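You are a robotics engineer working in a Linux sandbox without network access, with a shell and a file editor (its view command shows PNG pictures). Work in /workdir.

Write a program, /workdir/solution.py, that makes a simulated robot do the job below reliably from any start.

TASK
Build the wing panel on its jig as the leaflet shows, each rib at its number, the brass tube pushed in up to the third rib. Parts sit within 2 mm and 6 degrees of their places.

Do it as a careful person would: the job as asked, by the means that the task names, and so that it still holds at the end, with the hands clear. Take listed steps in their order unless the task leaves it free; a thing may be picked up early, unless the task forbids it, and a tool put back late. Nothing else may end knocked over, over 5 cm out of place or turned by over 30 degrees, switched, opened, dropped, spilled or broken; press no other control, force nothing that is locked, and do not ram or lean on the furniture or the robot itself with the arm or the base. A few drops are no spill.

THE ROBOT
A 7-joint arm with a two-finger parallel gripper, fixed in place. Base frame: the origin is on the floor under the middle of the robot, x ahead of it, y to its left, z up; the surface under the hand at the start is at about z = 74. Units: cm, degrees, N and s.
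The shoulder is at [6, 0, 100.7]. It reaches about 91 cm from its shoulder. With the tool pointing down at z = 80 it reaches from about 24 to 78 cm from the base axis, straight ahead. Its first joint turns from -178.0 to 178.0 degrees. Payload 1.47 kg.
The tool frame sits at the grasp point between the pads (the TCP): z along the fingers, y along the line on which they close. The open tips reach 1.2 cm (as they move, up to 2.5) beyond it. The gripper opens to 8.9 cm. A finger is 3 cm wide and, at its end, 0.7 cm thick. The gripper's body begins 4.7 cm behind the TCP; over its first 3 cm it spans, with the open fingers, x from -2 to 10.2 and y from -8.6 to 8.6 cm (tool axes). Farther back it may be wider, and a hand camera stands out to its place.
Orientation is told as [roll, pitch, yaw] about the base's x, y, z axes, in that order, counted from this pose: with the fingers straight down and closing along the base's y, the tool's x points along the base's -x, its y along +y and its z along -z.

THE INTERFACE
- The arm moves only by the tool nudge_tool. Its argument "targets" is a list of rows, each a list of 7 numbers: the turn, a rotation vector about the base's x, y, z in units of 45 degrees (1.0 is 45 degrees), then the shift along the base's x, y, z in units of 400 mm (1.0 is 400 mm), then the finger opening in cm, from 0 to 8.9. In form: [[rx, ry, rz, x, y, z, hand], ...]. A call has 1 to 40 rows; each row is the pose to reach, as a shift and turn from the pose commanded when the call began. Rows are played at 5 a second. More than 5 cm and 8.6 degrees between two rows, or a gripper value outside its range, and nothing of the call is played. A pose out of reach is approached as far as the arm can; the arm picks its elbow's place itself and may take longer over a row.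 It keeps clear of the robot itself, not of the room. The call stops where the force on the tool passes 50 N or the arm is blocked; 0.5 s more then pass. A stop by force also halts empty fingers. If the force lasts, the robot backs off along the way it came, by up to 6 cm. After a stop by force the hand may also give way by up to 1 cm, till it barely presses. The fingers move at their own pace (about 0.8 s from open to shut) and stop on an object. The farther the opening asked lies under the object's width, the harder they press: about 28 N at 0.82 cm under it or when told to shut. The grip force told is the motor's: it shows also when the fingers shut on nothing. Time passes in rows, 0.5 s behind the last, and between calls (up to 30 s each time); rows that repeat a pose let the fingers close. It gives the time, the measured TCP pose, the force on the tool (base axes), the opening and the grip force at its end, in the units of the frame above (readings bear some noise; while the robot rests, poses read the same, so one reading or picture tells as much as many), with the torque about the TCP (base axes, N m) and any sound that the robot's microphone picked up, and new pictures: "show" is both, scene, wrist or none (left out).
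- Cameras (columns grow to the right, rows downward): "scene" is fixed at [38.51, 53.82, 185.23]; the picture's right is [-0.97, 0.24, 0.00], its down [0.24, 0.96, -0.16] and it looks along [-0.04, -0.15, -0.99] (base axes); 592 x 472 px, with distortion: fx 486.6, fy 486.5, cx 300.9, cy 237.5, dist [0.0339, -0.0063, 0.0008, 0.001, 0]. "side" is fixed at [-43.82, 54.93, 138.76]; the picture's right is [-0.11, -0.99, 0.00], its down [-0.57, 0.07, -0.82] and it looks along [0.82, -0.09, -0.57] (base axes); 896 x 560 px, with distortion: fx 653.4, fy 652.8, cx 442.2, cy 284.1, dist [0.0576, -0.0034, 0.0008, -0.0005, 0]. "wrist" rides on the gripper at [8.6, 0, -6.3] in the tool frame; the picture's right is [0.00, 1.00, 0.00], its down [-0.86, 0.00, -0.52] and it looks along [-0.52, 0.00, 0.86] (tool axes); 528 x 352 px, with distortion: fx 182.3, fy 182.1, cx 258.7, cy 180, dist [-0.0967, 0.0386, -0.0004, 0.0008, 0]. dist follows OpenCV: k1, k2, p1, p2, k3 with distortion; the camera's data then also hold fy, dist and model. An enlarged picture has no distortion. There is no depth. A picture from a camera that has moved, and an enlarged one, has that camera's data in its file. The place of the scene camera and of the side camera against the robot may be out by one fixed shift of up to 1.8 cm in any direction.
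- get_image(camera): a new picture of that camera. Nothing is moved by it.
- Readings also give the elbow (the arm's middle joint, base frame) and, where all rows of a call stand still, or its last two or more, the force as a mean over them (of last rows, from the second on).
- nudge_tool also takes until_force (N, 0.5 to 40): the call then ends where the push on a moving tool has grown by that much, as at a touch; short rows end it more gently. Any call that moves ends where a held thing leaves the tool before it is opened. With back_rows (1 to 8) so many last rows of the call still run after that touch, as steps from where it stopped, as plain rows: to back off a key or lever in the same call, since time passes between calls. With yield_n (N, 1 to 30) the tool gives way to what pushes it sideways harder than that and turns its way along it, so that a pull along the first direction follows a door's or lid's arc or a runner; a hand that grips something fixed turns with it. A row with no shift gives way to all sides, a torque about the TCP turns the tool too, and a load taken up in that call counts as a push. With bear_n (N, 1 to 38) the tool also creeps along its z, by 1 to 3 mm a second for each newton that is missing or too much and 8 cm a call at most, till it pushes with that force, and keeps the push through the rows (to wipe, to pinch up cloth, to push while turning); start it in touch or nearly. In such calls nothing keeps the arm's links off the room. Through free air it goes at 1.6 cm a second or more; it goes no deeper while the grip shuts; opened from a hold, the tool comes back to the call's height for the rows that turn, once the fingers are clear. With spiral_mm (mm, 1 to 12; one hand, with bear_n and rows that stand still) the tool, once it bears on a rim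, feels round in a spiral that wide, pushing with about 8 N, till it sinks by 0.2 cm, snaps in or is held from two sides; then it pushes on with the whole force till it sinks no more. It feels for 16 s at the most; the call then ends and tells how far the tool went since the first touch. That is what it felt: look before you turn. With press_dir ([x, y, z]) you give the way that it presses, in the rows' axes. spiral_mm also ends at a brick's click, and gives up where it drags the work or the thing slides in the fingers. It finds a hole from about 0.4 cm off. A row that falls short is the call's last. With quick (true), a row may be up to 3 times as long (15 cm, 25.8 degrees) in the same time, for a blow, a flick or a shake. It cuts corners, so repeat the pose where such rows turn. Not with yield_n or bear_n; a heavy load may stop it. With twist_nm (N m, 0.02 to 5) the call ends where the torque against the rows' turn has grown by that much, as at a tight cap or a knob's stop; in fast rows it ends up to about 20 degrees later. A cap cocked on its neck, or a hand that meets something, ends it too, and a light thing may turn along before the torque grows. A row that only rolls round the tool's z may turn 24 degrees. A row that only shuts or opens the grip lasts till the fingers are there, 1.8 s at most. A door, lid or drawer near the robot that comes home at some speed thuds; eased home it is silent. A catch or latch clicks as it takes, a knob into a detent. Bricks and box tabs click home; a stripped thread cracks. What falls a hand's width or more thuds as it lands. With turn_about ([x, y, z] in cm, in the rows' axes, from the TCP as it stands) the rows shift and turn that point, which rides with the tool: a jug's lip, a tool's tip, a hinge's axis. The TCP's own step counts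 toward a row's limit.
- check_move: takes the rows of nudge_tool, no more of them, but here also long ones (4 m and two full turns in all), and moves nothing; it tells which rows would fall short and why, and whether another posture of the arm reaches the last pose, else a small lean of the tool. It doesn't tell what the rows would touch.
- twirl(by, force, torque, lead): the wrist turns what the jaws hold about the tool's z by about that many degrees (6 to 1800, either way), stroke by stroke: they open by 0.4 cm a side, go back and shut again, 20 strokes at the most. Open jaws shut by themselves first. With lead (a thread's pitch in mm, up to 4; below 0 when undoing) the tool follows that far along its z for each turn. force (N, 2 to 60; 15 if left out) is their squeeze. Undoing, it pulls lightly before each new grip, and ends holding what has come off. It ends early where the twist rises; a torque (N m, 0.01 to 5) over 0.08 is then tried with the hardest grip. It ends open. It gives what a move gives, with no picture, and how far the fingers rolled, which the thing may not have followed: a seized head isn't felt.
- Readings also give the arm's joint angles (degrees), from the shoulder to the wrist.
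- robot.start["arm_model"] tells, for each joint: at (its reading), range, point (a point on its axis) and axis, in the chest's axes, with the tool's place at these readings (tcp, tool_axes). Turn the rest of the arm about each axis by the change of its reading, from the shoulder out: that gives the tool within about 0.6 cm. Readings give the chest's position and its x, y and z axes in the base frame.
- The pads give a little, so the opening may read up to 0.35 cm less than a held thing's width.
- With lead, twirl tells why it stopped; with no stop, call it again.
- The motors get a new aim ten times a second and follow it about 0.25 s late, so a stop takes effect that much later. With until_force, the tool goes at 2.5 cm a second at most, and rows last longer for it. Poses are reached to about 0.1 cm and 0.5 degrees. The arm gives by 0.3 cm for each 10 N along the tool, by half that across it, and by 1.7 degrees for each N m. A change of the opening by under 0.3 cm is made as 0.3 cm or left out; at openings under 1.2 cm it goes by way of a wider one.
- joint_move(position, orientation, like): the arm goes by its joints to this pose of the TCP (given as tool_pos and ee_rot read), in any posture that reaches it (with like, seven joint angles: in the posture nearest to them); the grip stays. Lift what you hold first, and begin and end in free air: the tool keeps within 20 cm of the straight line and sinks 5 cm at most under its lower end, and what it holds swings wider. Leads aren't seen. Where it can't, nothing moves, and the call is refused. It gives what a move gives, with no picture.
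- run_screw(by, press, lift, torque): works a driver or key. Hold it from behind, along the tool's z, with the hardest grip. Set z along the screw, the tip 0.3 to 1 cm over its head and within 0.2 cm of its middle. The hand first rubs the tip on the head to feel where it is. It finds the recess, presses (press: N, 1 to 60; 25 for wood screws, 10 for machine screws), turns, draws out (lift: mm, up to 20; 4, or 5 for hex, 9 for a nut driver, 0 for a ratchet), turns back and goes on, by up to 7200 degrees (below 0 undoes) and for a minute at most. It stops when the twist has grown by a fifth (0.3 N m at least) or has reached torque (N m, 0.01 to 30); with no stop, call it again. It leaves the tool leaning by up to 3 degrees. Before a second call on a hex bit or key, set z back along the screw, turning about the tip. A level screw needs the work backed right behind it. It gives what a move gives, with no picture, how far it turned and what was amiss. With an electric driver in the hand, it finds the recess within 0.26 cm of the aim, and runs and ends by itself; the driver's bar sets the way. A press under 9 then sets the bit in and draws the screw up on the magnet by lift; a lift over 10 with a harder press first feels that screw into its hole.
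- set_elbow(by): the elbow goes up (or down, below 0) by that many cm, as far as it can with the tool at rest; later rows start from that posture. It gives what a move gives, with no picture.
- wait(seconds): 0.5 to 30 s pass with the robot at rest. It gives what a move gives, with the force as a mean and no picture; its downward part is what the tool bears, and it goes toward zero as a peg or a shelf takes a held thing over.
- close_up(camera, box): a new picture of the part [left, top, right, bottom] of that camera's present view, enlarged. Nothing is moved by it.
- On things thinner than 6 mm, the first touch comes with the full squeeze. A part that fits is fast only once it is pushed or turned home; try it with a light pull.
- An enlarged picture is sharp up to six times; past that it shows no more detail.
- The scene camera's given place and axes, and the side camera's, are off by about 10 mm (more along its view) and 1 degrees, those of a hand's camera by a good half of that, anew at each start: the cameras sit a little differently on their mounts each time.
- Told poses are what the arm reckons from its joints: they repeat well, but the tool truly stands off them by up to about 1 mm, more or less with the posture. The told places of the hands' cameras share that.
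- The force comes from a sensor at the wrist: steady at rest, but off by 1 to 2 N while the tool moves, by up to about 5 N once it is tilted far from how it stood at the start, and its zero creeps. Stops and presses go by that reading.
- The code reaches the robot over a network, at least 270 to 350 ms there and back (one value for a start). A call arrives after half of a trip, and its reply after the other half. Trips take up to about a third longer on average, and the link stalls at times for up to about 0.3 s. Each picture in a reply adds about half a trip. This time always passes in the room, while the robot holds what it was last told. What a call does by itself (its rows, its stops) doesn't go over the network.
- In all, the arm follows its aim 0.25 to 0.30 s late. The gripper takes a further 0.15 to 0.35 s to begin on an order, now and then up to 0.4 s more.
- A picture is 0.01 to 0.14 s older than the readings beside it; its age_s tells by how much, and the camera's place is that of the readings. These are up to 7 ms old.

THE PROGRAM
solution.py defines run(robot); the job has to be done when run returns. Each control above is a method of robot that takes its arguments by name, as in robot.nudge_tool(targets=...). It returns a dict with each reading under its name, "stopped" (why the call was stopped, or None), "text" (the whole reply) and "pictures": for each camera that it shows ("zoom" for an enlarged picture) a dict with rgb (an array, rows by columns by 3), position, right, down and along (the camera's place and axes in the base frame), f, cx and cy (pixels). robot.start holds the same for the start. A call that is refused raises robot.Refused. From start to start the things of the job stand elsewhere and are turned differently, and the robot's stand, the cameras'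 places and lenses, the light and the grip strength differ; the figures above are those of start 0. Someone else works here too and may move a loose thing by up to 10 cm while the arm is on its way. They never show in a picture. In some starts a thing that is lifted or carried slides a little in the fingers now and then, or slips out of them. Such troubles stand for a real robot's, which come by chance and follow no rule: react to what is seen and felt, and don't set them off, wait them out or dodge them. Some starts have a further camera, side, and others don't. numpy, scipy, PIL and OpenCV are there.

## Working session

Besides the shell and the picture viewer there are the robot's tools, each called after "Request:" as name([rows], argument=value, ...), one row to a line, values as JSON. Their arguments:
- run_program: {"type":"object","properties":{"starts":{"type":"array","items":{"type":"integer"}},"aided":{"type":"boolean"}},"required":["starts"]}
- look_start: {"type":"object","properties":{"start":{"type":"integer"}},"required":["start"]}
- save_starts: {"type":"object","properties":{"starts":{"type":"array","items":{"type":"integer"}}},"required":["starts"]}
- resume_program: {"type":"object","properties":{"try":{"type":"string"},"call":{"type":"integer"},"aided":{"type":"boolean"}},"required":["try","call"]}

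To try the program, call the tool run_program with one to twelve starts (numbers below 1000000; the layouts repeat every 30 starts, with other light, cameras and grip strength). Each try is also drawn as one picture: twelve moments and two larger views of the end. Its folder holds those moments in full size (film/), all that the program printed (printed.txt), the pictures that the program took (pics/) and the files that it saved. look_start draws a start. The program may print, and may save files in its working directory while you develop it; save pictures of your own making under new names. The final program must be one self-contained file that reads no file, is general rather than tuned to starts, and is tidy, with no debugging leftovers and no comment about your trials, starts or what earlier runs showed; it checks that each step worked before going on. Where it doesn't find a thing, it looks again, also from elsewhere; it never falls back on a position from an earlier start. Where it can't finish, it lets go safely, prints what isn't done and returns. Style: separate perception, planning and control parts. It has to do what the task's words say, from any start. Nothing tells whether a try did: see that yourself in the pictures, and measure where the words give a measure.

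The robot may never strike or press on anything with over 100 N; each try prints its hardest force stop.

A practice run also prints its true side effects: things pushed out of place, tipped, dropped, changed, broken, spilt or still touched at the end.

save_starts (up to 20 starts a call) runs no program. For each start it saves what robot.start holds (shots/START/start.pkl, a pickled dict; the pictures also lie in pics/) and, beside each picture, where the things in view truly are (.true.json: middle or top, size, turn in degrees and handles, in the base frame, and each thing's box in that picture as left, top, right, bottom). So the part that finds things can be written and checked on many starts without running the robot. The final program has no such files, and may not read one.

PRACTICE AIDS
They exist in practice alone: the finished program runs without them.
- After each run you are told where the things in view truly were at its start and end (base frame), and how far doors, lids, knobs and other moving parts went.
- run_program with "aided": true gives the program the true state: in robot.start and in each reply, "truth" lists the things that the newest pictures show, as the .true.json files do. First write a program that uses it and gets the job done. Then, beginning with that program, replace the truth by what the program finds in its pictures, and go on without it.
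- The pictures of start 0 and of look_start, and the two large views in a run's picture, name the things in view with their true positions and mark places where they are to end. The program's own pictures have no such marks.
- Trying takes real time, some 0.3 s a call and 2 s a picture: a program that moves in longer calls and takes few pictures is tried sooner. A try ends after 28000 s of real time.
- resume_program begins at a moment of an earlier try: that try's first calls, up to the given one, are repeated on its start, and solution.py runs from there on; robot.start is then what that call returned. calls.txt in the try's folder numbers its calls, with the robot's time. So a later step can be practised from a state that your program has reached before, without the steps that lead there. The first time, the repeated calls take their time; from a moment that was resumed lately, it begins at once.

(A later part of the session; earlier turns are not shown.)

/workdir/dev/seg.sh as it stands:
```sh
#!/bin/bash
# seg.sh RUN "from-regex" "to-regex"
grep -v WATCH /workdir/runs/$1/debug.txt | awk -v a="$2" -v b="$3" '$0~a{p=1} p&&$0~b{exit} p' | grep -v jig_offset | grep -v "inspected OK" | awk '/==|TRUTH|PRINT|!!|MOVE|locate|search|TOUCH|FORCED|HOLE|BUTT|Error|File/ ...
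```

Request:
run_program(starts=[60,61,62,63,64,66,68,69], aided=true)

```text
start 60: the program ran to its end; ended at 3078 s after 1600 calls; force stops 0; side effects: none; picture: runs/023_start60/film.png
truly, at the start (base frame, cm): panel rib middle [62.7, 27.8, 77.3], turned -45.0 degrees; panel rib middle [19.0, 70.9, 77.3], turned -45.0 degrees; panel rib middle [11.4, 78.0, 77.3], turned -45.0 degrees; panel rib middle [69.2, 19.6, 77.3], turned -45.0 degrees; panel rib middle [21.9, 66.4, 77.3], turned -45.0 degrees; panel rib middle [65.0, 22.8, 77.3], turned -45.0 degrees; panel rib middle [14.0, 73.3, 77.3], turned -45.0 degrees; panel rib middle [57.1, 29.6, 77.3], turned -45.0 degrees; spruce spar middle [26.0, 34.5, 77.0], turned -45.0 degrees; spruce spar middle [28.2, 36.7, 77.0], turned -45.0 degrees; carbon stringer middle [30.4, 38.9, 76.9], turned -45.0 degrees; carbon stringer middle [32.6, 41.1, 76.9], turned -45.0 degrees; servo mount middle [40.7, 24.8, 76.0], turned 153.0 degrees; aileron servo middle [69.7, 8.3, 74.6], turned -123.0 degrees; joiner tube middle [6.4, 60.1, 76.9], turned -45.0 degrees; wing board middle [36.8, 45.3, 75.5], turned -45.0 degrees
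truly, at the end (base frame, cm): panel rib middle [30.8, 61.5, 79.3], turned -45.0 degrees; panel rib middle [33.7, 58.0, 79.3], turned -45.0 degrees; panel rib middle [36.6, 54.6, 79.3], turned -45.0 degrees; panel rib middle [39.5, 51.2, 79.3], turned -45.0 degrees; panel rib middle [42.4, 47.7, 79.3], turned -45.0 degrees; panel rib middle [45.4, 44.3, 79.3], turned -45.0 degrees; panel rib middle [48.3, 40.8, 79.3], turned -45.0 degrees; panel rib middle [51.2, 37.4, 79.3], turned -45.0 degrees; spruce spar middle [26.0, 34.5, 77.0], turned -45.0 degrees; spruce spar middle [39.0, 47.6, 78.4], turned -45.0 degrees; carbon stringer middle [30.4, 38.9, 76.9], turned -45.0 degrees; carbon stringer middle [32.6, 41.1, 76.9], turned -45.0 degrees; servo mount middle [57.3, 10.5, 76.0], turned 100.0 degrees; aileron servo middle [69.7, 8.3, 74.6], turned -123.0 degrees; joiner tube middle [6.4, 60.1, 76.9], turned -45.0 degrees; wing jig middle [41.4, 49.9, 77.1], turned -45.0 degrees
GAVE UP servo mount
undone: ['servo mount', 'servo', 'rear stringer', 'front stringer']

start 61: the program ran to its end; ended at 2520 s after 1371 calls; force stops 0; side effects: none; picture: runs/023_start61/film.png
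truly, at the start (base frame, cm): panel rib middle [66.2, 24.2, 77.3], turned -45.0 degrees; panel rib middle [22.5, 67.4, 77.3], turned -45.0 degrees; panel rib middle [14.9, 74.5, 77.3], turned -45.0 degrees; panel rib middle [72.8, 16.1, 77.3], turned -45.0 degrees; panel rib middle [25.4, 62.9, 77.3], turned -45.0 degrees; panel rib middle [68.6, 19.2, 77.3], turned -45.0 degrees; panel rib middle [17.5, 69.7, 77.3], turned -45.0 degrees; panel rib middle [60.7, 26.1, 77.3], turned -45.0 degrees; spruce spar middle [29.6, 31.0, 77.0], turned -45.0 degrees; spruce spar middle [31.7, 33.2, 77.0], turned -45.0 degrees; carbon stringer middle [33.9, 35.4, 76.9], turned -45.0 degrees; carbon stringer middle [36.1, 37.6, 76.9], turned -45.0 degrees; servo mount middle [46.8, 25.3, 76.0], turned -45.0 degrees; aileron servo middle [71.1, 5.6, 75.4], turned -140.0 degrees; joiner tube middle [9.9, 56.6, 76.9], turned -45.0 degrees; wing board middle [40.3, 41.7, 75.5], turned -45.0 degrees
truly, at the end (base frame, cm): panel rib middle [34.3, 58.0, 79.3], turned -45.0 degrees; panel rib middle [37.3, 54.6, 79.3], turned -45.0 degrees; panel rib middle [40.1, 51.1, 79.3], turned -45.0 degrees; panel rib middle [43.0, 47.7, 79.3], turned -45.0 degrees; panel rib middle [46.0, 44.2, 79.3], turned -45.0 degrees; panel rib middle [48.9, 40.7, 79.3], turned -45.0 degrees; panel rib middle [51.8, 37.3, 79.3], turned -45.0 degrees; panel rib middle [54.7, 33.8, 79.3], turned -45.0 degrees; spruce spar middle [42.5, 44.2, 80.2], turned -45.0 degrees; spruce spar middle [42.6, 44.1, 78.4], turned -45.0 degrees; carbon stringer middle [40.5, 41.9, 79.8], turned -45.0 degrees; carbon stringer middle [45.6, 47.0, 79.3], turned -45.0 degrees; servo mount middle [44.1, 45.6, 79.0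], turned -45.0 degrees; aileron servo middle [44.1, 45.6, 79.6], turned -45.0 degrees; joiner tube middle [32.4, 52.1, 79.1], turned -45.0 degrees; wing jig middle [44.9, 46.3, 77.1], turned -45.0 degrees
undone: []

start 62: the program ran to its end; ended at 1093 s after 529 calls; force stops 0; side effects: wing rib1 is still touched; picture: runs/023_start62/film.png
truly, at the start (base frame, cm): panel rib middle [66.2, 24.2, 77.3], turned -45.0 degrees; panel rib middle [22.5, 67.4, 77.3], turned -45.0 degrees; panel rib middle [14.9, 74.5, 77.3], turned -45.0 degrees; panel rib middle [72.8, 16.1, 77.3], turned -45.0 degrees; panel rib middle [25.4, 62.9, 77.3], turned -45.0 degrees; panel rib middle [68.6, 19.2, 77.3], turned -45.0 degrees; panel rib middle [17.5, 69.7, 77.3], turned -45.0 degrees; panel rib middle [60.7, 26.1, 77.3], turned -45.0 degrees; spruce spar middle [29.6, 31.0, 77.0], turned -45.0 degrees; spruce spar middle [31.7, 33.2, 77.0], turned -45.0 degrees; carbon stringer middle [33.9, 35.4, 76.9], turned -45.0 degrees; carbon stringer middle [36.1, 37.6, 76.9], turned -45.0 degrees; servo mount middle [82.0, 15.0, 74.5], turned -172.0 degrees; aileron servo middle [71.5, 6.9, 74.6], turned 28.0 degrees; joiner tube middle [9.9, 56.6, 76.9], turned -45.0 degrees
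truly, at the end (base frame, cm): panel rib middle [63.5, 27.3, 83.0], turned -45.0 degrees; panel rib middle [37.2, 54.6, 79.3], turned -45.0 degrees; panel rib middle [40.1, 51.1, 79.3], turned -45.0 degrees; panel rib middle [43.0, 47.7, 79.3], turned -45.0 degrees; panel rib middle [34.3, 55.9, 78.5], turned 45.0 degrees; panel rib middle [68.6, 19.2, 77.3], turned -45.0 degrees; panel rib middle [64.6, 22.7, 77.3], turned -45.0 degrees; panel rib middle [60.7, 26.1, 77.3], turned -45.0 degrees; spruce spar middle [29.6, 31.0, 77.0], turned -45.0 degrees; spruce spar middle [42.6, 44.1, 78.4], turned -45.0 degrees; carbon stringer middle [33.9, 35.4, 76.9], turned -45.0 degrees; carbon stringer middle [36.1, 37.6, 76.9], turned -45.0 degrees; servo mount middle [82.0, 15.0, 74.5], turned -172.0 degrees; aileron servo middle [71.5, 6.9, 74.6], turned 28.0 degrees; joiner tube middle [9.9, 56.6, 76.9], turned -45.0 degrees; wing jig middle [44.9, 46.3, 77.1], turned -45.0 degrees
Stopped the arm does not reach there
undone: ['rib W1', 'rib W5', 'rib W6', 'rib W7']

start 63: the program ran to its end; ended at 1214 s after 523 calls; force stops 0; side effects: none; picture: runs/023_start63/film.png
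truly, at the start (base frame, cm): panel rib middle [59.1, 24.2, 77.3], turned -45.0 degrees; panel rib middle [15.5, 67.4, 77.3], turned -45.0 degrees; panel rib middle [7.8, 74.5, 77.3], turned -45.0 degrees; panel rib middle [65.7, 16.1, 77.3], turned -45.0 degrees; panel rib middle [18.3, 62.9, 77.3], turned -45.0 degrees; panel rib middle [61.5, 19.2, 77.3], turned -45.0 degrees; panel rib middle [10.5, 69.7, 77.3], turned -45.0 degrees; panel rib middle [53.6, 26.0, 77.3], turned -45.0 degrees; spruce spar middle [22.5, 31.0, 77.0], turned -45.0 degrees; spruce spar middle [24.7, 33.2, 77.0], turned -45.0 degrees; carbon stringer middle [26.9, 35.4, 76.9], turned -45.0 degrees; carbon stringer middle [29.1, 37.6, 76.9], turned -45.0 degrees; servo mount middle [66.4, 27.9, 76.0], turned 46.0 degrees; aileron servo middle [54.2, 6.2, 76.9], turned -70.0 degrees; joiner tube middle [2.8, 56.6, 76.9], turned -45.0 degrees; wing board middle [33.2, 41.7, 75.5], turned -45.0 degrees
truly, at the end (base frame, cm): panel rib middle [42.8, 13.5, 75.6], turned 175.0 degrees; panel rib middle [15.5, 67.4, 77.3], turned -45.0 degrees; panel rib middle [7.8, 74.5, 77.3], turned -45.0 degrees; panel rib middle [65.7, 16.1, 77.3], turned -45.0 degrees; panel rib middle [18.3, 62.9, 77.3], turned -45.0 degrees; panel rib middle [61.5, 19.2, 77.3], turned -45.0 degrees; panel rib middle [10.5, 69.7, 77.3], turned -45.0 degrees; panel rib middle [53.6, 26.0, 77.3], turned -45.0 degrees; spruce spar middle [22.5, 31.0, 77.0], turned -45.0 degrees; spruce spar middle [35.5, 44.1, 78.4], turned -45.0 degrees; carbon stringer middle [26.9, 35.4, 76.9], turned -45.0 degrees; carbon stringer middle [29.1, 37.6, 76.9], turned -45.0 degrees; servo mount middle [66.4, 27.9, 76.0], turned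 46.0 degrees; aileron servo middle [54.2, 6.2, 76.9], turned -70.0 degrees; joiner tube middle [2.8, 56.6, 76.9], turned -45.0 degrees; wing jig middle [37.8, 46.3, 77.1], turned -45.0 degrees
GAVE UP rib W1
undone: ['rib W1', 'rib W2', 'rib W3', 'rib W4']

start 64: the program ran to its end; ended at 5699 s after 3052 calls; force stops 0; side effects: none; picture: runs/023_start64/film.png
truly, at the start (base frame, cm): panel rib middle [48.5, 27.8, 77.3], turned -45.0 degrees; panel rib middle [4.8, 70.9, 77.3], turned -45.0 degrees; panel rib middle [-2.8, 78.0, 77.3], turned -45.0 degrees; panel rib middle [55.1, 19.6, 77.3], turned -45.0 degrees; panel rib middle [7.7, 66.4, 77.3], turned -45.0 degrees; panel rib middle [50.9, 22.8, 77.3], turned -45.0 degrees; panel rib middle [-0.2, 73.3, 77.3], turned -45.0 degrees; panel rib middle [43.0, 29.6, 77.3], turned -45.0 degrees; spruce spar middle [11.9, 34.5, 77.0], turned -45.0 degrees; spruce spar middle [14.1, 36.7, 77.0], turned -45.0 degrees; carbon stringer middle [16.3, 38.9, 76.9], turned -45.0 degrees; carbon stringer middle [18.4, 41.1, 76.9], turned -45.0 degrees; servo mount middle [49.4, 11.2, 76.0], turned 131.0 degrees; aileron servo middle [38.3, 16.0, 76.9], turned 150.0 degrees; joiner tube middle [-7.8, 60.1, 76.9], turned -45.0 degrees; parts box middle [66.3, -22.3, 97.2], turned -132.0 degrees
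truly, at the end (base frame, cm): panel rib middle [16.6, 61.4, 79.3], turned -45.0 degrees; panel rib middle [19.5, 58.0, 79.3], turned -45.0 degrees; panel rib middle [22.4, 54.6, 79.3], turned -45.0 degrees; panel rib middle [25.3, 51.1, 79.3], turned -45.0 degrees; panel rib middle [28.2, 47.7, 79.3], turned -45.0 degrees; panel rib middle [31.1, 44.2, 79.3], turned -45.0 degrees; panel rib middle [34.1, 40.8, 79.3], turned -45.0 degrees; panel rib middle [37.0, 37.3, 79.3], turned -45.0 degrees; spruce spar middle [25.0, 47.4, 80.2], turned -45.0 degrees; spruce spar middle [24.9, 47.6, 78.4], turned -45.0 degrees; carbon stringer middle [22.7, 45.4, 79.8], turned -45.0 degrees; carbon stringer middle [27.8, 50.5, 79.3], turned -45.0 degrees; servo mount middle [26.4, 49.0, 79.0], turned 135.0 degrees; aileron servo middle [26.4, 49.0, 79.6], turned -45.0 degrees; joiner tube middle [14.7, 55.5, 79.1], turned -45.0 degrees; wing jig middle [27.2, 49.8, 77.1], turned -45.0 degrees
undone: []

start 66: the program ran to its end; ended at 2136 s after 1089 calls; force stops 0; side effects: none; picture: runs/023_start66/film.png
truly, at the start (base frame, cm): panel rib middle [59.1, 24.2, 77.3], turned -45.0 degrees; panel rib middle [15.5, 67.4, 77.3], turned -45.0 degrees; panel rib middle [7.8, 74.5, 77.3], turned -45.0 degrees; panel rib middle [65.7, 16.1, 77.3], turned -45.0 degrees; panel rib middle [18.3, 62.9, 77.3], turned -45.0 degrees; panel rib middle [61.5, 19.2, 77.3], turned -45.0 degrees; panel rib middle [10.5, 69.7, 77.3], turned -45.0 degrees; panel rib middle [53.6, 26.0, 77.3], turned -45.0 degrees; spruce spar middle [22.5, 31.0, 77.0], turned -45.0 degrees; spruce spar middle [24.7, 33.2, 77.0], turned -45.0 degrees; carbon stringer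 middle [26.9, 35.4, 76.9], turned -45.0 degrees; carbon stringer middle [29.1, 37.6, 76.9], turned -45.0 degrees; servo mount middle [41.4, 17.5, 76.0], turned 75.0 degrees; aileron servo middle [60.0, 35.8, 76.9], turned -16.0 degrees; joiner tube middle [2.8, 56.6, 76.9], turned -45.0 degrees
truly, at the end (base frame, cm): panel rib middle [27.2, 58.0, 79.3], turned -45.0 degrees; panel rib middle [30.1, 54.6, 79.3], turned -45.0 degrees; panel rib middle [33.0, 51.1, 79.3], turned -45.0 degrees; panel rib middle [36.0, 47.7, 79.3], turned -45.0 degrees; panel rib middle [38.9, 44.2, 79.3], turned -45.0 degrees; panel rib middle [41.7, 40.7, 79.3], turned -45.0 degrees; panel rib middle [44.7, 37.3, 79.3], turned -45.0 degrees; panel rib middle [47.6, 33.9, 79.3], turned -45.0 degrees; spruce spar middle [22.5, 31.0, 77.0], turned -45.0 degrees; spruce spar middle [35.5, 44.1, 78.4], turned -45.0 degrees; carbon stringer middle [26.9, 35.4, 76.9], turned -45.0 degrees; carbon stringer middle [29.1, 37.6, 76.9], turned -45.0 degrees; servo mount middle [53.8, 7.4, 76.5], turned 10.0 degrees; aileron servo middle [60.0, 35.8, 76.9], turned -16.0 degrees; joiner tube middle [2.8, 56.6, 76.9], turned -45.0 degrees; wing jig middle [37.8, 46.3, 77.1], turned -45.0 degrees
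GAVE UP servo mount
undone: ['servo mount', 'servo', 'rear stringer', 'front stringer']

start 68: the program ran to its end; ended at 2090 s after 1003 calls; force stops 0; side effects: none; picture: runs/023_start68/film.png
truly, at the start (base frame, cm): panel rib middle [55.6, 20.7, 77.3], turned -45.0 degrees; panel rib middle [11.9, 63.8, 77.3], turned -45.0 degrees; panel rib middle [4.3, 70.9, 77.3], turned -45.0 degrees; panel rib middle [62.2, 12.5, 77.3], turned -45.0 degrees; panel rib middle [14.8, 59.4, 77.3], turned -45.0 degrees; panel rib middle [58.0, 15.7, 77.3], turned -45.0 degrees; panel rib middle [6.9, 66.2, 77.3], turned -45.0 degrees; panel rib middle [50.1, 22.5, 77.3], turned -45.0 degrees; spruce spar middle [18.9, 27.4, 77.0], turned -45.0 degrees; spruce spar middle [21.1, 29.6, 77.0], turned -45.0 degrees; carbon stringer middle [23.3, 31.8, 76.9], turned -45.0 degrees; carbon stringer middle [25.5, 34.0, 76.9], turned -45.0 degrees; servo mount middle [44.8, 7.2, 76.0], turned -62.0 degrees; aileron servo middle [54.4, -2.5, 75.4], turned -113.0 degrees; joiner tube middle [-0.7, 53.0, 76.9], turned -45.0 degrees; wing board middle [29.7, 38.2, 75.5], turned -45.0 degrees
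truly, at the end (base frame, cm): panel rib middle [23.7, 54.5, 79.3], turned -45.0 degrees; panel rib middle [26.6, 51.0, 79.3], turned -45.0 degrees; panel rib middle [29.5, 47.6, 79.3], turned -45.0 degrees; panel rib middle [32.4, 44.1, 79.3], turned -45.0 degrees; panel rib middle [35.4, 40.7, 79.3], turned -45.0 degrees; panel rib middle [38.3, 37.2, 79.3], turned -45.0 degrees; panel rib middle [41.2, 33.8, 79.3], turned -45.0 degrees; panel rib middle [51.7, 22.8, 76.6], turned -45.0 degrees; spruce spar middle [18.9, 27.4, 77.0], turned -45.0 degrees; spruce spar middle [32.0, 40.6, 78.4], turned -45.0 degrees; carbon stringer middle [23.9, 32.5, 76.9], turned -49.0 degrees; carbon stringer middle [25.5, 34.0, 76.9], turned -45.0 degrees; servo mount middle [44.8, 7.2, 76.0], turned -62.0 degrees; aileron servo middle [54.4, -2.5, 75.4], turned -113.0 degrees; joiner tube middle [-0.7, 53.0, 76.9], turned -45.0 degrees; wing jig middle [34.3, 42.8, 77.1], turned -45.0 degrees
GAVE UP rib W8
undone: ['rib W8', 'servo mount', 'servo', 'rear stringer']

start 69: the program ran to its end; ended at 3434 s after 1842 calls; force stops 0; side effects: none; picture: runs/023_start69/film.png
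truly, at the start (base frame, cm): panel rib middle [53.9, -9.7, 77.3], turned -90.0 degrees; panel rib middle [53.6, 51.7, 77.3], turned -90.0 degrees; panel rib middle [53.2, 62.1, 77.3], turned -90.0 degrees; panel rib middle [52.8, -20.1, 77.3], turned -90.0 degrees; panel rib middle [52.5, 46.5, 77.3], turned -90.0 degrees; panel rib middle [52.1, -14.9, 77.3], turned -90.0 degrees; panel rib middle [51.7, 56.9, 77.3], turned -90.0 degrees; panel rib middle [51.3, -4.5, 77.3], turned -90.0 degrees; spruce spar middle [32.8, 21.0, 77.0], turned -90.0 degrees; spruce spar middle [35.9, 21.0, 77.0], turned -90.0 degrees; carbon stringer middle [39.0, 21.0, 76.9], turned -90.0 degrees; carbon stringer middle [42.1, 21.0, 76.9], turned -90.0 degrees; servo mount middle [49.3, -24.9, 75.6], turned 82.0 degrees; aileron servo middle [39.1, -23.0, 76.9], turned 33.0 degrees; joiner tube middle [37.0, 53.0, 76.9], turned -90.0 degrees; wing board middle [48.0, 21.0, 75.5], turned -90.0 degrees
truly, at the end (base frame, cm): panel rib middle [55.3, 36.7, 79.3], turned -90.0 degrees; panel rib middle [54.9, 32.2, 79.3], turned -90.0 degrees; panel rib middle [54.5, 27.7, 79.3], turned -90.0 degrees; panel rib middle [54.1, 23.2, 79.3], turned -90.0 degrees; panel rib middle [53.7, 18.7, 79.3], turned -90.0 degrees; panel rib middle [53.3, 14.2, 79.3], turned -90.0 degrees; panel rib middle [53.0, 9.7, 79.3], turned -90.0 degrees; panel rib middle [52.6, 5.2, 79.3], turned -90.0 degrees; spruce spar middle [51.3, 20.9, 80.2], turned -90.0 degrees; spruce spar middle [51.3, 20.9, 78.4], turned -90.0 degrees; carbon stringer middle [48.2, 21.0, 79.8], turned -90.0 degrees; carbon stringer middle [55.5, 20.9, 79.3], turned -90.0 degrees; servo mount middle [53.4, 20.9, 79.0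], turned 90.0 degrees; aileron servo middle [53.4, 21.0, 79.6], turned -90.0 degrees; joiner tube middle [49.7, 33.9, 79.1], turned -90.0 degrees; wing jig middle [54.5, 21.0, 77.1], turned -90.0 degrees
undone: []
```

```bash
cd /workdir; for s in 60 61 62 63 64 66 68 69; do echo "$s: drops $(grep -c FORCED runs/023_start$s/debug.txt) steps: $(grep '^\[[0-9]*\] == ' runs/023_start$s/debug.txt | sed -E 's/.*== (.*) step.*/\1/; s/rib //' | uniq -c | awk '{n=$1; $1=""; printf "%s:%s", $0, n}')"; done; W=150 dev/seg.sh 023_start60 "== servo mount step 1 " "XXX" | grep -v "TRUTH sighted\|TRUTH gripped\|move TOUCH" | head -40
```

```text
60: drops 7 steps:  lower spar:3 W1:5 W2:1 W3:1 W4:6 W5:1 W6:5 W7:5 W1:2 W7:2 W8:5 servo mount:13
61: drops 5 steps:  lower spar:7 W1:2 W2:1 W3:5 W4:1 W5:1 W6:1 W7:4 W8:1 servo mount:4 servo:3 rear stringer:2 front stringer:2 upper spar:8 joiner tube:2 W1:1 joiner tube:2
62: drops 2 steps:  lower spar:1 W1:1 W2:5 W3:5 W4:1 W5:5
63: drops 2 steps:  lower spar:9 W1:13
64: drops 10 steps:  lower spar:1 W1:6 W2:7 W3:1 W4:6 W5:2 W4:1 W3:4 W4:1 W5:1 W6:7 W5:1 W4:2 W3:4 W4:1 W5:1 W6:1 W7:4 W8:5 servo mount:5 servo:4 rear stringer:3 front stringer:10 upper spar:1 joiner tube:13
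66: drops 5 steps:  lower spar:1 W1:1 W2:5 W3:4 W4:1 W5:5 W6:5 W7:1 W8:1 servo mount:13
68: drops 5 steps:  lower spar:5 W1:2 W2:4 W3:1 W4:1 W5:3 W2:2 W5:2 W6:4 W7:4 W8:13
69: drops 5 steps:  lower spar:7 W1:2 W2:1 W3:4 W4:1 W5:5 W2:1 W5:1 W2:1 W5:2 W2:1 W5:1 W2:1 W5:1 W2:2 W5:3 W6:5 W7:1 W8:1 servo mount:2 servo:1 rear stringer:2 front stringer:7 upper spar:2 joiner tube:2 W2:1 joiner tube:2
[970] == servo mount step 1 clock 1910.1 joints [15. 49. 32. 64. -14. 84. 43.]
[997] == servo mount step 2 clock 1952.8 joints [43. 11. -4. 147. -12. -25. 7.]
[998] MOVE servo mount lay to [33. -10. 0.6 0. 0. 0.] from [17.3 -11.7 0.6 -0.1 0.2 18.] grip [3.2 0. 2.5] hd -162 tilt [-0. -0. 0.] op 2.6
[1010] FORCED drop servo mount row 4 at [27.8 -10.6 7.3 -0. 0. 6.]
[1012] PRINT servo mount: it slipped out of the fingers
[1012] == servo mount step 3 clock 1987.8 joints [-49. 41. 73. 114. -46. 61. -90.]
[1018] fit#272 locate servo mount guess [33. -10. 0.6 -0.1 0.1 -0.2] -> [27.9 -7.5 0.8 0.4 3.2 -10.] t 12.6
[1018] TRUTH examined servo mount [-0.38 -0.03 -0.26] tilt 180 yaw 125.0 ft [75.5, 76.6] at [27.5 -7.5 0.6]
[1045] == servo mount step 4 clock 2057.8 joints [43. 11. -4. 147. -12. -23. 7.]
[1046] MOVE servo mount seat from [27.9 -7.5 0.8 0.4 3.2 -10.] grip [-0. -0. 2.5] hd 170 tilt [1. 3. 0.] op 3.3
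[1060] TRUTH in hand servo mount [0.17 0.01 -0.05] tilt 180 yaw 135.0 ft [82.1, 83.2] at [0.1 5.4 7.2]
[1150] PRINT servo mount: it did not go in
[1157] == servo mount step 5 clock 2252.8 joints [-39. 39. 60. 120. -47. 49. -86.]
[1164] fit#295 locate servo mount guess [33.1 -10. 0.9 0. -0.6 0.3] -> [33.4 -10. 0.6 -0.1 -0.2 0.4] t 2.5
[1164] TRUTH examined servo mount [-0.11 0.01 0.] tilt 180 yaw 135.0 ft [75.5, 76.6] at [33.3 -9.9 0.6]
[1191] == servo mount step 6 clock 2312.3 joints [58. 12. -22. 147. -21. -25. 17.]
[1193] MOVE servo mount seat from [33.4 -10. 0.6 -0.1 -0.2 0.4] grip [0. 0. 2.5] hd 0 tilt [-0. -0. 0.] op 3.3
[1207] TRUTH in hand servo mount [-0.14 0.01 0.13] tilt 180 yaw 135.0 ft [82.3, 83.4] at [-0.1 5.4 7.5]
[1292] PRINT servo mount: it did not go in
[1299] == servo mount step 7 clock 2513.0 joints [-16. 25. 34. 122. -21. 39. 77.]
[1307] fit#318 locate servo mount guess [33. -10. 0.5 0. 0.4 -0.2] -> [33. -10. 0.5 -0.2 0.1 -0.4] t 2.3
[1307] TRUTH examined servo mount [-0.13 0.02 0.04] tilt 180 yaw 135.0 ft [75.5, 76.6] at [32.8 -9.9 0.6]
[1334] == servo mount step 8 clock 2578.0 joints [58. 12. -22. 146. -22. -24. 18.]
[1337] MOVE servo mount seat from [33. -10. 0.5 -0.2 0.1 -0.4] grip [-0. -0. 2.7] hd 180 tilt [-0. 0. 0.] op 3.3
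[1351] TRUTH in hand servo mount [-0.03 0.01 0.11] tilt 179 yaw 135.0 ft [82.3, 83.5] at [-0.1 5.4 7.5]
[1441] PRINT servo mount: it did not go in
[1448] == servo mount step 9 clock 2786.2 joints [-40. 39. 61. 120. -47. 49. -85.]
[1455] fit#341 locate servo mount guess [33. -10. 0.5 0.2 -0.1 -0.1] -> [33.1 -10. 0.5 -0.2 -0.1 0.1] t 2.3
[1455] TRUTH examined servo mount [-0.14 -0.01 0.07] tilt 180 yaw 135.0 ft [75.5, 76.6] at [32.9 -10. 0.6]
[1482] == servo mount step 10 clock 2845.8 joints [61. 12. -24. 146. -24. -24. 19.]
[1486] MOVE servo mount seat from [33.1 -10. 0.5 -0.2 -0.1 0.1] grip [0. 0. 2.7] hd 0 tilt [-0. -0. 0.] op 3.3
[1497] PRINT servo mount: the fingers missed it
[1497] == servo mount step 11 clock 2875.6 joints [-31. 26. 50. 120. -28. 46. 81.]
[1505] fit#363 locate servo mount guess [33.1 -10. 0.5 -0.4 0.2 0.1] -> [28.9 -5.7 0.6 -179.8 7. 0.5] t 4.8
[1505] TRUTH examined servo mount [-0.11 -0.02 -0.04] tilt 180 yaw 131.0 ft [75.5, 76.6] at [28.8 -5.6 0.6]
[1510] MOVE servo mount lay to [33. -10. 0.6 171.7 -54.1 0.] from [28.9 -5.7 0.6 -179.8 7. 0.5] grip [0.8 0. -2.5] hd -4 tilt [0. -0. 0.] op 3.3
[1536] fit#366 locate servo mount guess [33. -10. 0.6 -171.5 53.8 0.1] -> [33. -9.9 0.6 171.6 -53.8 -0.1] t 1.8
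[1536] TRUTH examined servo mount [-0.12 0.09 -0.02] tilt 180 yaw 100.0 ft [75.5, 76.6] at [32.8 -9.9 0.6]
[1536] == servo mount step 12 clock 2953.9 joints [-35. 23. 54. 120. -24. 49. 79.]
[1541] MOVE servo mount lay to [33. -10. 0.6 151.8 -96.7 0.] from [33. -9.9 0.6 171.6 -53.8 -0.1] grip [0.8 0. -2.5] hd -35 tilt [-0. 0. 0.] op 3.3
```

```bash
cd /workdir; F='TRUTH sighted|TRUTH gripped|move TOUCH|TRUTH in hand| == '; W=150 dev/seg.sh 023_start60 "== servo mount step 12 " "XXX" | grep -Ev "$F" | head -8; echo; W=150 dev/seg.sh 023_start66 "== servo mount step 1 " "XXX" | grep -Ev "$F" | head -30; echo;  W=150 dev/seg.sh 023_start63 "== rib W1 step 1 " "XXX" | grep -Ev "$F" | head -24
```

```text
[1541] MOVE servo mount lay to [33. -10. 0.6 151.8 -96.7 0.] from [33. -9.9 0.6 171.6 -53.8 -0.1] grip [0.8 0. -2.5] hd -35 tilt [-0. 0. 0.] op 3.3
[1567] fit#369 locate servo mount guess [33. -10. 0.6 -151.7 96.7 -0.4] -> [33.1 -10. 0.5 151.7 -96.7 0.] t 2.6
[1567] TRUTH examined servo mount [-0.08 0.05 -0.05] tilt 180 yaw 70.0 ft [75.5, 76.6] at [33. -9.9 0.6]
[1572] !! would fall short: row 14 (row 14: joint 7 at its end ; short by 0.0 cm and 9.0 degrees
[1573] MOVE servo mount lay to [39. -10. 0.6 171.7 -54.1 0.] from [33.1 -10. 0.5 151.7 -96.7 0.] grip [-0.8 0. -2.5] hd -65 tilt [-0. 0. 0.] op 3.3
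[1599] fit#372 locate servo mount guess [39. -10. 0.8 171.6 -54.2 0.2] -> [39.1 -10. 0.6 171.6 -54.1 -0.] t 1.6
[1599] TRUTH examined servo mount [-0.09 0.09 -0.02] tilt 180 yaw 100.0 ft [75.5, 76.6] at [39. -10. 0.6]
[1599] PRINT GAVE UP servo mount

[750] MOVE servo mount seat from [22.9 -11.3 0.6 -0.5 0.2 -60.3] grip [-0. -0. 2.5] hd 120 tilt [-0. 0. 0.] op 3.3
[761] PRINT servo mount: the fingers missed it
[768] fit#183 locate servo mount guess [22.9 -11.2 0.6 0.8 0. -60.3] -> None t 10.5
[768] TRUTH examined (lost) servo mount [31.78 -12.65 -3.03] tilt 0 yaw 74.0 ft [75.5, 76.6] at [31.8 -7.2 0.5]
[776] fit#184 search servo mount
[783] fit#185 locate servo mount guess [31.7 -7.3 0.6 2.3 -6. -60.3] -> [31.7 -7.3 0.6 0.3 -0.7 -60.8] t 2.5
[783] TRUTH examined servo mount [-0.05 0.06 -0.04] tilt 0 yaw 74.0 ft [75.5, 76.6] at [31.8 -7.2 0.5]
[785] MOVE servo mount seat from [31.7 -7.3 0.6 0.3 -0.7 -60.8] grip [0. 0. 2.5] hd -61 tilt [-0. -1. 0.] op 3.3
[797] FORCED drop servo mount row 2 at [27.5 -5.6 7.4 -0.5 -0.7 -52.6]
[799] PRINT servo mount: it slipped out of the fingers
[806] fit#187 locate servo mount guess [23.3 -4. 0.6 -0.5 -0.7 -44.6] -> None t 13.9
[806] TRUTH examined (lost) servo mount [28.73 -10.17 -2.53] tilt 90 yaw 83.0 ft [75.5, 77.5] at [28.7 -4.8 1.]
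[813] fit#188 search servo mount
[820] fit#189 locate servo mount guess [28.5 -4.8 1.1 -76.7 33.8 -45.7] -> [28.7 -4.8 1. -83.2 40.9 -40.9] t 2.5
[820] TRUTH examined servo mount [-0.03 0. 0.03] tilt 90 yaw 83.0 ft [75.5, 77.5] at [28.7 -4.8 1.]
[849] MOVE servo mount lay to [32.8 -9.9 1. -25.1 113.4 -113.4] from [28.7 -4.8 1. -83.2 40.9 -40.9] grip [0. -2. 0.] hd -52 tilt [-0. 0. 0.] op 2.4
[876] fit#210 locate servo mount guess [32.9 -9.9 1. 88.7 19.4 19.8] -> [32.8 -10. 1. 88.3 19.5 19.6] t 2.6
[876] TRUTH examined servo mount [0.07 0.01 -0.07] tilt 90 yaw -20.0 ft [75.5, 77.5] at [32.8 -9.9 1.]
[878] MOVE servo mount lay to [32.8 -9.8 1. 82.4 42.9 42.9] from [32.8 -10. 1. 88.3 19.5 19.6] grip [-0. 2. 0.] hd 25 tilt [-0. -0. 0.] op 2.4
[903] fit#212 locate servo mount guess [32.8 -9.8 1. 82.4 43. 43.] -> [32.8 -9.7 1. 82.2 43. 43.] t 1.8
[903] TRUTH examined servo mount [0.08 0.04 -0.05] tilt 90 yaw 10.0 ft [75.5, 77.5] at [32.8 -9.6 1.]
[905] MOVE servo mount lay to [38.8 -9.8 1. 82.4 42.9 42.9] from [32.8 -9.7 1. 82.2 43. 43.] grip [-0. 2. 0.] hd 55 tilt [-0. -0. 0.] op 2.4
[930] fit#214 locate servo mount guess [38.8 -9.8 1. 82.3 43.1 42.6] -> [38.8 -9.8 1. 82.2 42.9 42.8] t 8.3
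[930] TRUTH examined servo mount [0.12 0.03 -0.05] tilt 90 yaw 10.0 ft [75.5, 77.5] at [38.9 -9.6 1.]
[932] MOVE servo mount lay to [38.8 -9.9 1. 88.4 19.6 19.6] from [38.8 -9.8 1. 82.2 42.9 42.8] grip [-0. 2. 0.] hd 55 tilt [-0. -0. 0.] op 2.4
[957] fit#216 locate servo mount guess [38.9 -9.9 1. 88.9 19.6 19.2] -> [38.9 -9.8 1. 88.5 19.2 19.4] t 2.5
[957] TRUTH examined servo mount [0.08 0.07 -0.1] tilt 90 yaw -20.0 ft [75.5, 77.5] at [38.9 -9.7 1.]
[959] MOVE servo mount lay to [27.8 -9.8 1. 82.4 42.9 42.9] from [38.9 -9.8 1. 88.5 19.2 19.4] grip [0. 2. 0.] hd 25 tilt [-0. -0. 0.] op 2.4
[984] fit#218 locate servo mount guess [27.9 -9.8 1. 82.3 42.9 42.6] -> [27.9 -9.7 1. 82.3 42.6 42.8] t 2.6
[984] TRUTH examined servo mount [-0. 0.06 0.02] tilt 90 yaw 10.0 ft [75.5, 77.5] at [27.9 -9.7 1.]

[175] MOVE rib W1 seat from [30.7 2. 0.6 -0.2 0. 0.] grip [-0. 2.7 2.8] hd 90 tilt [-0. 0. 0.] op 1.6
[186] FORCED drop rib W1 row 8 at [10. 2.6 7.4 -0.2 -0. -0.]
[188] PRINT rib W1: it slipped out of the fingers
[194] fit#38 locate rib W1 guess [4.9 2.7 0. 0.2 0.1 -0.1] -> [10.3 2.7 3.5 -7.3 -90. 5.2] t 9.8
[194] TRUTH examined rib W1 [0.03 0.05 -0.05] tilt 90 yaw 45.0 ft [77.1, 79.8] at [9.2 6.7 3.]
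[207] MOVE rib W1 lay to [36.7 -8.8 4.4 58.7 -83.7 83.7] from [10.3 2.7 3.5 -7.3 -90. 5.2] grip [2.5 -0.9 1.2] hd 89 tilt [12. -1. 0.] op 3.7
[233] fit#47 locate rib W1 guess [36.7 -8.8 3.5 58.4 -83.8 83.8] -> [36.9 -8.8 2.4 62.9 -77.3 75.8] t 10.0
[233] TRUTH examined rib W1 [0.06 -0.08 -0.09] tilt 90 yaw 133.0 ft [75.5, 78.9] at [33. -9.8 1.8]
[246] MOVE rib W1 lay to [24.1 -11.2 2.4 -73.9 -61.6 -61.6] from [36.9 -8.8 2.4 62.9 -77.3 75.8] grip [2.2 -0.4 1.2] hd -1 tilt [-0. 0. 0.] op 3.7
[273] fit#56 locate rib W1 guess [24.1 -11.2 1.4 -74.1 -61.9 -61.7] -> [24. -11.3 0.1 -69. -69. -69.4] t 8.5
[273] TRUTH examined rib W1 [0.02 0.09 0.06] tilt 90 yaw -38.0 ft [75.5, 75.8] at [28. -10. 0.2]
[274] MOVE rib W1 lay to [24.1 -11.2 2.8 -74.6 -60.3 -60.3] from [24. -11.3 0.1 -69. -69. -69.4] grip [2.8 -0.5 1.2] hd 180 tilt [0. -12. 0.] op 3.7
[301] fit#59 locate rib W1 guess [24.2 -11.1 1.8 -74.3 -60.2 -60.3] -> [24. -11.2 0.2 -69.5 -68.9 -69.6] t 7.5
[301] TRUTH examined rib W1 [0.01 0.08 0.03] tilt 90 yaw -38.0 ft [75.5, 75.8] at [28.1 -10. 0.2]
[301] PRINT rib W1: it has not moved
[303] MOVE rib W1 lay to [24.1 -11.2 2.8 -74.6 -60.3 -60.3] from [24. -11.2 0.2 -69.5 -68.9 -69.6] grip [2.8 -0.5 1.2] hd 0 tilt [0. -12. 0.] op 3.7
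[332] fit#61 locate rib W1 guess [24.2 -11.2 1.8 -74.4 -60.2 -60.4] -> [24. -11.3 0.1 -69.7 -68.1 -70.3] t 9.6
[332] TRUTH examined rib W1 [0.02 0.06 0.06] tilt 90 yaw -39.0 ft [75.5, 75.8] at [28.1 -10.1 0.2]
[332] PRINT rib W1: it has not moved
[335] MOVE rib W1 lay to [31.9 -8.8 1.1 74.5 -60.5 60.5] from [24. -11.3 0.1 -69.7 -68.1 -70.3] grip [2.8 0.5 1.2] hd 179 tilt [1. 12. 0.] op 3.7
[366] fit#63 locate rib W1 guess [31.9 -8.9 0.3 74.4 -60.8 60.8] -> [31.7 -8.9 0.2 70. -68.9 70.2] t 10.2
[366] TRUTH examined rib W1 [0.02 -0.06 -0.08] tilt 90 yaw 111.0 ft [75.5, 75.8] at [27.9 -10. 0.2]
[368] !! would fall short: row 17 (row 14: joint 7 at its end ; short by 0.0 cm and 10.0 degrees
[370] !! would fall short: row 17 (row 14: joint 7 at its end ; short by 0.0 cm and 17.0 degrees
```

```bash
cd /workdir; F='TRUTH sighted|TRUTH gripped|move TOUCH|TRUTH in hand| == '; W=150 dev/seg.sh 023_start68 "== rib W8 step 1 " "XXX" | grep -Ev "$F" | head -22; echo;  W=150 dev/seg.sh 023_start62 "== rib W5 step 1 " "XXX" | grep -Ev "$F" | head -24
```

```text
[736] MOVE rib W8 seat from [25.5 2. 0.6 -0.1 0. 0.1] grip [-0. 2.7 2.8] hd 90 tilt [-0. 0. 0.] op 1.6
[748] FORCED drop rib W8 row 2 at [20.6 2.6 7.1 -0. 0. -0.]
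[750] PRINT rib W8: it slipped out of the fingers
[756] fit#189 locate rib W8 guess [15.8 3.3 0. 0.2 -0.3 0.] -> [21.6 2.7 0.1 0.6 -56.7 1.8] t 5.9
[756] TRUTH examined rib W8 [0.07 0.06 0.03] tilt 56 yaw -43.0 ft [75.5, 77.1] at [20.6 4.1 0.8]
[786] MOVE rib W8 lay to [27.5 3.3 1.3 0. -90. 0.] from [21.6 2.7 0.1 0.6 -56.7 1.8] grip [2.9 -5. 0.8] hd -81 tilt [-26. 31. 0.] op 0.8
[798] PRINT rib W8: the fingers missed it
[806] fit#209 locate rib W8 guess [21.5 2.7 0.2 0.7 -56.7 1.8] -> [21.6 2.7 0.1 1. -56.7 1.9] t 1.5
[806] TRUTH examined rib W8 [0.06 0.06 0.02] tilt 56 yaw -43.0 ft [75.5, 77.1] at [20.6 4.1 0.8]
[808] MOVE rib W8 lay to [27.5 3.3 1.3 0. -90. 0.] from [21.6 2.7 0.1 1. -56.7 1.9] grip [2.9 -5. 0.8] hd 99 tilt [-26. 30. 0.] op 0.8
[821] PRINT rib W8: the fingers missed it
[828] fit#211 locate rib W8 guess [21.6 2.7 0.1 1.1 -56.7 2.] -> [21.6 2.7 0.1 1.2 -56.7 2.] t 1.5
[828] TRUTH examined rib W8 [0.06 0.07 0.01] tilt 57 yaw -43.0 ft [75.5, 77.1] at [20.6 4.1 0.8]
[831] MOVE rib W8 lay to [27.5 3.3 1.3 0. -90. 0.] from [21.6 2.7 0.1 1.2 -56.7 2.] grip [2.9 -5. 0.8] hd 100 tilt [-27. 30. 0.] op 0.8
[844] PRINT rib W8: the fingers missed it
[851] fit#213 locate rib W8 guess [21.5 2.7 0.1 1.2 -56.7 2.] -> [21.6 2.7 0.1 1.2 -56.8 2.] t 1.4
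[851] TRUTH examined rib W8 [0.08 0.07 0.01] tilt 57 yaw -43.0 ft [75.5, 77.1] at [20.6 4.1 0.8]
[858] fit#214 locate servo mount guess [32.6 -11.2 0.6 0.1 -0.5 -16.9] -> [32.6 -11.2 0.5 -0.1 -0.1 -16.9] t 1.6
[858] TRUTH examined servo mount [-0.03 -0.01 0.04] tilt 0 yaw -62.0 ft [75.5, 76.6] at [32.6 -11.2 0.5]
[865] fit#215 locate servo guess [46.2 -11.3 -0.1 0.3 -0.2 -67.8] -> [46.2 -11.3 -0.1 0.4 -0.2 -67.8] t 26.2
[865] TRUTH examined servo [-0.03 0.05 0.06] tilt 0 yaw -113.0 ft [74.0, 76.8] at [46.2 -11.3 -0.1]
[865] PRINT rib W8: no way was found to take hold of it

[415] MOVE rib W5 seat from [-25.5 2. 0.6 -0.2 0. 0.1] grip [-0. 2.7 2.8] hd 90 tilt [-0. 0. 0.] op 1.6
[428] FORCED drop rib W5 row 6 at [-11.6 2.6 7.2 -0.3 0. -0.]
[430] PRINT rib W5: it slipped out of the fingers
[436] fit#93 locate rib W5 guess [-7. 2.9 0. -0.1 0.1 -0.1] -> [-13.2 3.1 3.4 -5.6 -89. 10.6] t 6.0
[436] TRUTH examined rib W5 [0.12 0.11 -0.06] tilt 89 yaw 45.0 ft [77.1, 79.9] at [-14.5 5.6 3.1]
[464] MOVE rib W5 lay to [35. -8.8 5.5 49.5 -93.7 93.7] from [-13.2 3.1 3.4 -5.6 -89. 10.6] grip [2.4 -5.2 0.8] hd 93 tilt [24. 2. 0.] op 2.5
[479] PRINT rib W5: the fingers missed it
[485] fit#111 locate rib W5 guess [-13.2 3.2 3.4 -5.6 -89. 10.5] -> [-12.8 3.6 3.4 -1.1 -89.1 14.3] t 8.8
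[485] TRUTH examined rib W5 [0.09 0.04 -0.16] tilt 89 yaw 45.0 ft [77.1, 79.8] at [-14.2 5.8 3.1]
[514] MOVE rib W1 lay to [41.1 2. 0.6 0. 0. 0.] from [-15.8 3.3 2.6 -0.1 1. -0.2] grip [0. 2.3 3.3] hd 90 tilt [15. 1. 0.] op 0.9
[528] !! out of reach, approached as far as the arm can: row 19 (row 19: joint 7 at its end ; short by 0.6 cm and 0.0 degrees)
[528] PRINT rib W5: the arm does not reach there
[529] !! out of reach, approached as far as the arm can: row 2 (row 2: joint 7 at its end ; short by 2.2 cm and 0.0 degrees)
[529] PRINT Stopped the arm does not reach there
[529] PRINT undone: ['rib W1', 'rib W5', 'rib W6', 'rib W7']
```

```bash
cd /workdir; grep -E "== rib W5" runs/023_start62/debug.txt | tail -3 | cut -c1-120; F='TRUTH sighted|TRUTH gripped|move TOUCH|TRUTH in hand| == |locate|examined'; W=140 dev/seg.sh 023_start64 "== front stringer step 1 " "XXX" | grep -Ev "$F" | head -50; grep "inspected" runs/023_start64/debug.txt | tail -5 | cut -c1-150
```

```text
[463] == rib W5 step 3 clock 954.0 cpu 121 joints [-22.  16.  62. 152.  14. -25. -27.]
[479] == rib W5 step 4 clock 988.3 cpu 122 joints [124.  27. -57. 127.  42.  19. -10.]
[512] == rib W5 step 5 clock 1055.8 cpu 137 joints [  54.    7.  -12.  132.  137.    4. -138.]
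[2332] MOVE front stringer seat from [0.1 -9. 1.4 -0. 0. 0.] grip [-0. -0. 1.7] hd -180 tilt [-0. 0. 0.] op 1.8
[2345] FORCED drop front stringer row 4 at [-0. 0.2 7.9 0. 0. 0.]
[2347] PRINT front stringer: it slipped out of the fingers
[2381] MOVE front stringer lay to [0. -12.2 1.4 0. 0. 0.] from [0.8 0.2 4.4 -0. -0. -0.2] grip [-5.4 0. 2.] hd 180 tilt [0. 0. 0.] op 1.8
[2384] PRINT front stringer: it is no longer where it was
[2419] MOVE front stringer seat from [-0.3 0.2 4.4 0. 0.1 -0.2] grip [0. 0. 1.7] hd 0 tilt [0. 0. 0.] op 1.1
[2450] TRUTH inspected BAD front stringer [0.06 0. 0.01] tilt 0 yaw -45.0 ft [79.6, 80.1] at [-0.4 0.1 4.4]
[2479] MOVE front stringer lay to [0. -12.2 1.4 0. 0. 0.] from [-0.4 0.1 4.4 0. 0. -0.2] grip [0.9 0. 2.4] hd 0 tilt [0. 20. 0.] op 1.1
[2535] MOVE front stringer seat from [-0. -12.2 1.4 0. 0. -0.3] grip [0. 0. 1.7] hd 0 tilt [0. 0. 0.] op 1.4
[2569] MOVE upper spar seat from [0. -15.2 1.4 0. -0. 0.1] grip [4.5 -0. 1.7] hd -180 tilt [0. -0. 0.] op 1.9
[2602] MOVE joiner tube thread to [-14.2 1.7 3.7 0. 0. 0.] from [-32.1 -11. 1.4 -0. 0. -0.] grip [-6.2 -0. 2.] hd 180 tilt [0. 0. 0.] op 1.9
[2612] FORCED drop joiner tube row 6 at [-26.2 1.7 7.3 0. 0. -0.]
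[2614] PRINT joiner tube: it slipped out of the fingers
[2649] TRUTH inspected BAD (lost) lower spar [-0.02 0.03 0.06] tilt 0 yaw -45.0 ft [78.1, 78.7] at [-0. 3.3 3.]
[2664] MOVE joiner tube lay to [-32.2 -11. 1.4 0. 0. 0.] from [-27.4 1.5 0.4 0. 0.5 -2.2] grip [-0. 0. 2.3] hd 178 tilt [-0. -0. 0.] op 1.0
[2688] MOVE joiner tube thread to [-14.2 1.7 3.7 0. 0. 0.] from [-32.3 -11. 1.4 0. 0.1 -0.] grip [-6.2 -0. 2.] hd 180 tilt [0. 0. 0.] op 1.9
[2705] BUTT 0.109
[2711] HOLE None
[2711] PRINT joiner tube: it is not in line with the hole
[2753] !! would fall short: row 10 (row 6: the arm would meet the robot's body; short by 3.5 cm and 7.0 degrees
[2754] !! would fall short: row 10 (row 6: the arm would meet the robot's body; short by 3.7 cm and 7.0 degrees
[2755] !! would fall short: row 7 (row 7: the arm would meet the robot's body; short by 5.1 cm and 11.0 degrees
[2756] !! would fall short: row 6 (row 6: the arm would meet the robot's body; short by 6.1 cm and 13.0 degrees
[2757] !! would fall short: row 7 (row 7: the arm would meet the robot's body; short by 4.9 cm and 11.0 degrees
[2758] !! would fall short: row 5 (row 5: the arm would meet the robot's body; short by 7.2 cm and 16.0 degrees
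[2759] !! would fall short: row 7 (row 7: the arm would meet the robot's body; short by 6.4 cm and 14.0 degrees
[2760] !! would fall short: row 6 (row 6: the arm would meet the robot's body; short by 6.6 cm and 14.0 degrees
[2761] !! would fall short: row 7 (row 7: the arm would meet the robot's body; short by 5.1 cm and 11.0 degrees
[2762] !! would fall short: row 6 (row 6: the arm would meet the robot's body; short by 6.1 cm and 13.0 degrees
[2763] !! would fall short: row 24 (row 21: the arm would meet the robot's body; short by 0.4 cm and 13.0 degrees
[2764] !! would fall short: row 22 (row 6: the arm would meet the robot's body; short by 1.2 cm and 3.0 degrees
[2765] !! would fall short: row 13 (row 6: the arm would meet the robot's body; short by 5.1 cm and 12.0 degrees
[2766] !! would fall short: row 3 (row 3: the arm would meet the robot's body; short by 3.8 cm and 8.0 degrees
[2767] !! would fall short: row 7 (row 7: the arm would meet the robot's body; short by 4.9 cm and 11.0 degrees
[2768] !! would fall short: row 5 (row 5: the arm would meet the robot's body; short by 7.2 cm and 16.0 degrees
[2769] !! would fall short: row 7 (row 7: the arm would meet the robot's body; short by 6.4 cm and 14.0 degrees
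[2770] !! would fall short: row 6 (row 6: the arm would meet the robot's body; short by 6.6 cm and 14.0 degrees
[2771] !! would fall short: row 24 (row 21: the arm would meet the robot's body; short by 0.2 cm and 7.0 degrees
[2772] !! would fall short: row 22 (row 6: the arm would meet the robot's body; short by 1.7 cm and 4.0 degrees
[2773] !! would fall short: row 13 (row 6: the arm would meet the robot's body; short by 4.3 cm and 11.0 degrees
[2774] !! would fall short: row 3 (row 3: the arm would meet the robot's body; short by 3.4 cm and 7.0 degrees
[2775] !! would fall short: row 24 (row 22: the arm would meet the robot's body; short by 0.4 cm and 14.0 degrees
[2776] !! would fall short: row 22 (row 6: the arm would meet the robot's body; short by 2.5 cm and 6.0 degrees
[2777] !! would fall short: row 12 (row 6: the arm would meet the robot's body; short by 3.9 cm and 10.0 degrees
[2778] !! would fall short: row 3 (row 3: the arm would meet the robot's body; short by 4.8 cm and 10.0 degrees
[2779] !! would fall short: row 24 (row 21: the arm would meet the robot's body; short by 0.4 cm and 11.0 degrees
[2780] !! would fall short: row 22 (row 6: the arm would meet the robot's body; short by 1.2 cm and 3.0 degrees
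[2781] !! would fall short: row 13 (row 6: the arm would meet the robot's body; short by 5.1 cm and 12.0 degrees
[2782] !! would fall short: row 3 (row 3: the arm would meet the robot's body; short by 3.8 cm and 8.0 degrees
[2783] !! would fall short: row 24 (row 21: the arm would meet the robot's body; short by 0.2 cm and 6.0 degrees
[3051]   TRUTH inspected OK servo [0.07 0.01 0.11] tilt 0 yaw -45.0 ft [78.2, 81.0] at [0.1 5.4 4.2]
[3051]   TRUTH inspected OK rear stringer [ 0.04 -0.01 -0.01] tilt 0 yaw -45.0 ft [79.1, 79.6] at [-0.   7.4  3.9]
[3051]   TRUTH inspected OK front stringer [0.   0.04 0.  ] tilt 0 yaw -45.0 ft [79.6, 80.1] at [-0.   0.2  4.4]
[3051]   TRUTH inspected OK upper spar [0.11 0.   0.09] tilt 0 yaw -45.0 ft [79.9, 80.5] at [0.2 3.3 4.8]
[3051]   TRUTH inspected OK joiner tube [ 0.06 -0.02 -0.04] tilt 15 yaw -45.0 ft [78.8, 79.5] at [-12.8   1.7   3.7]
```

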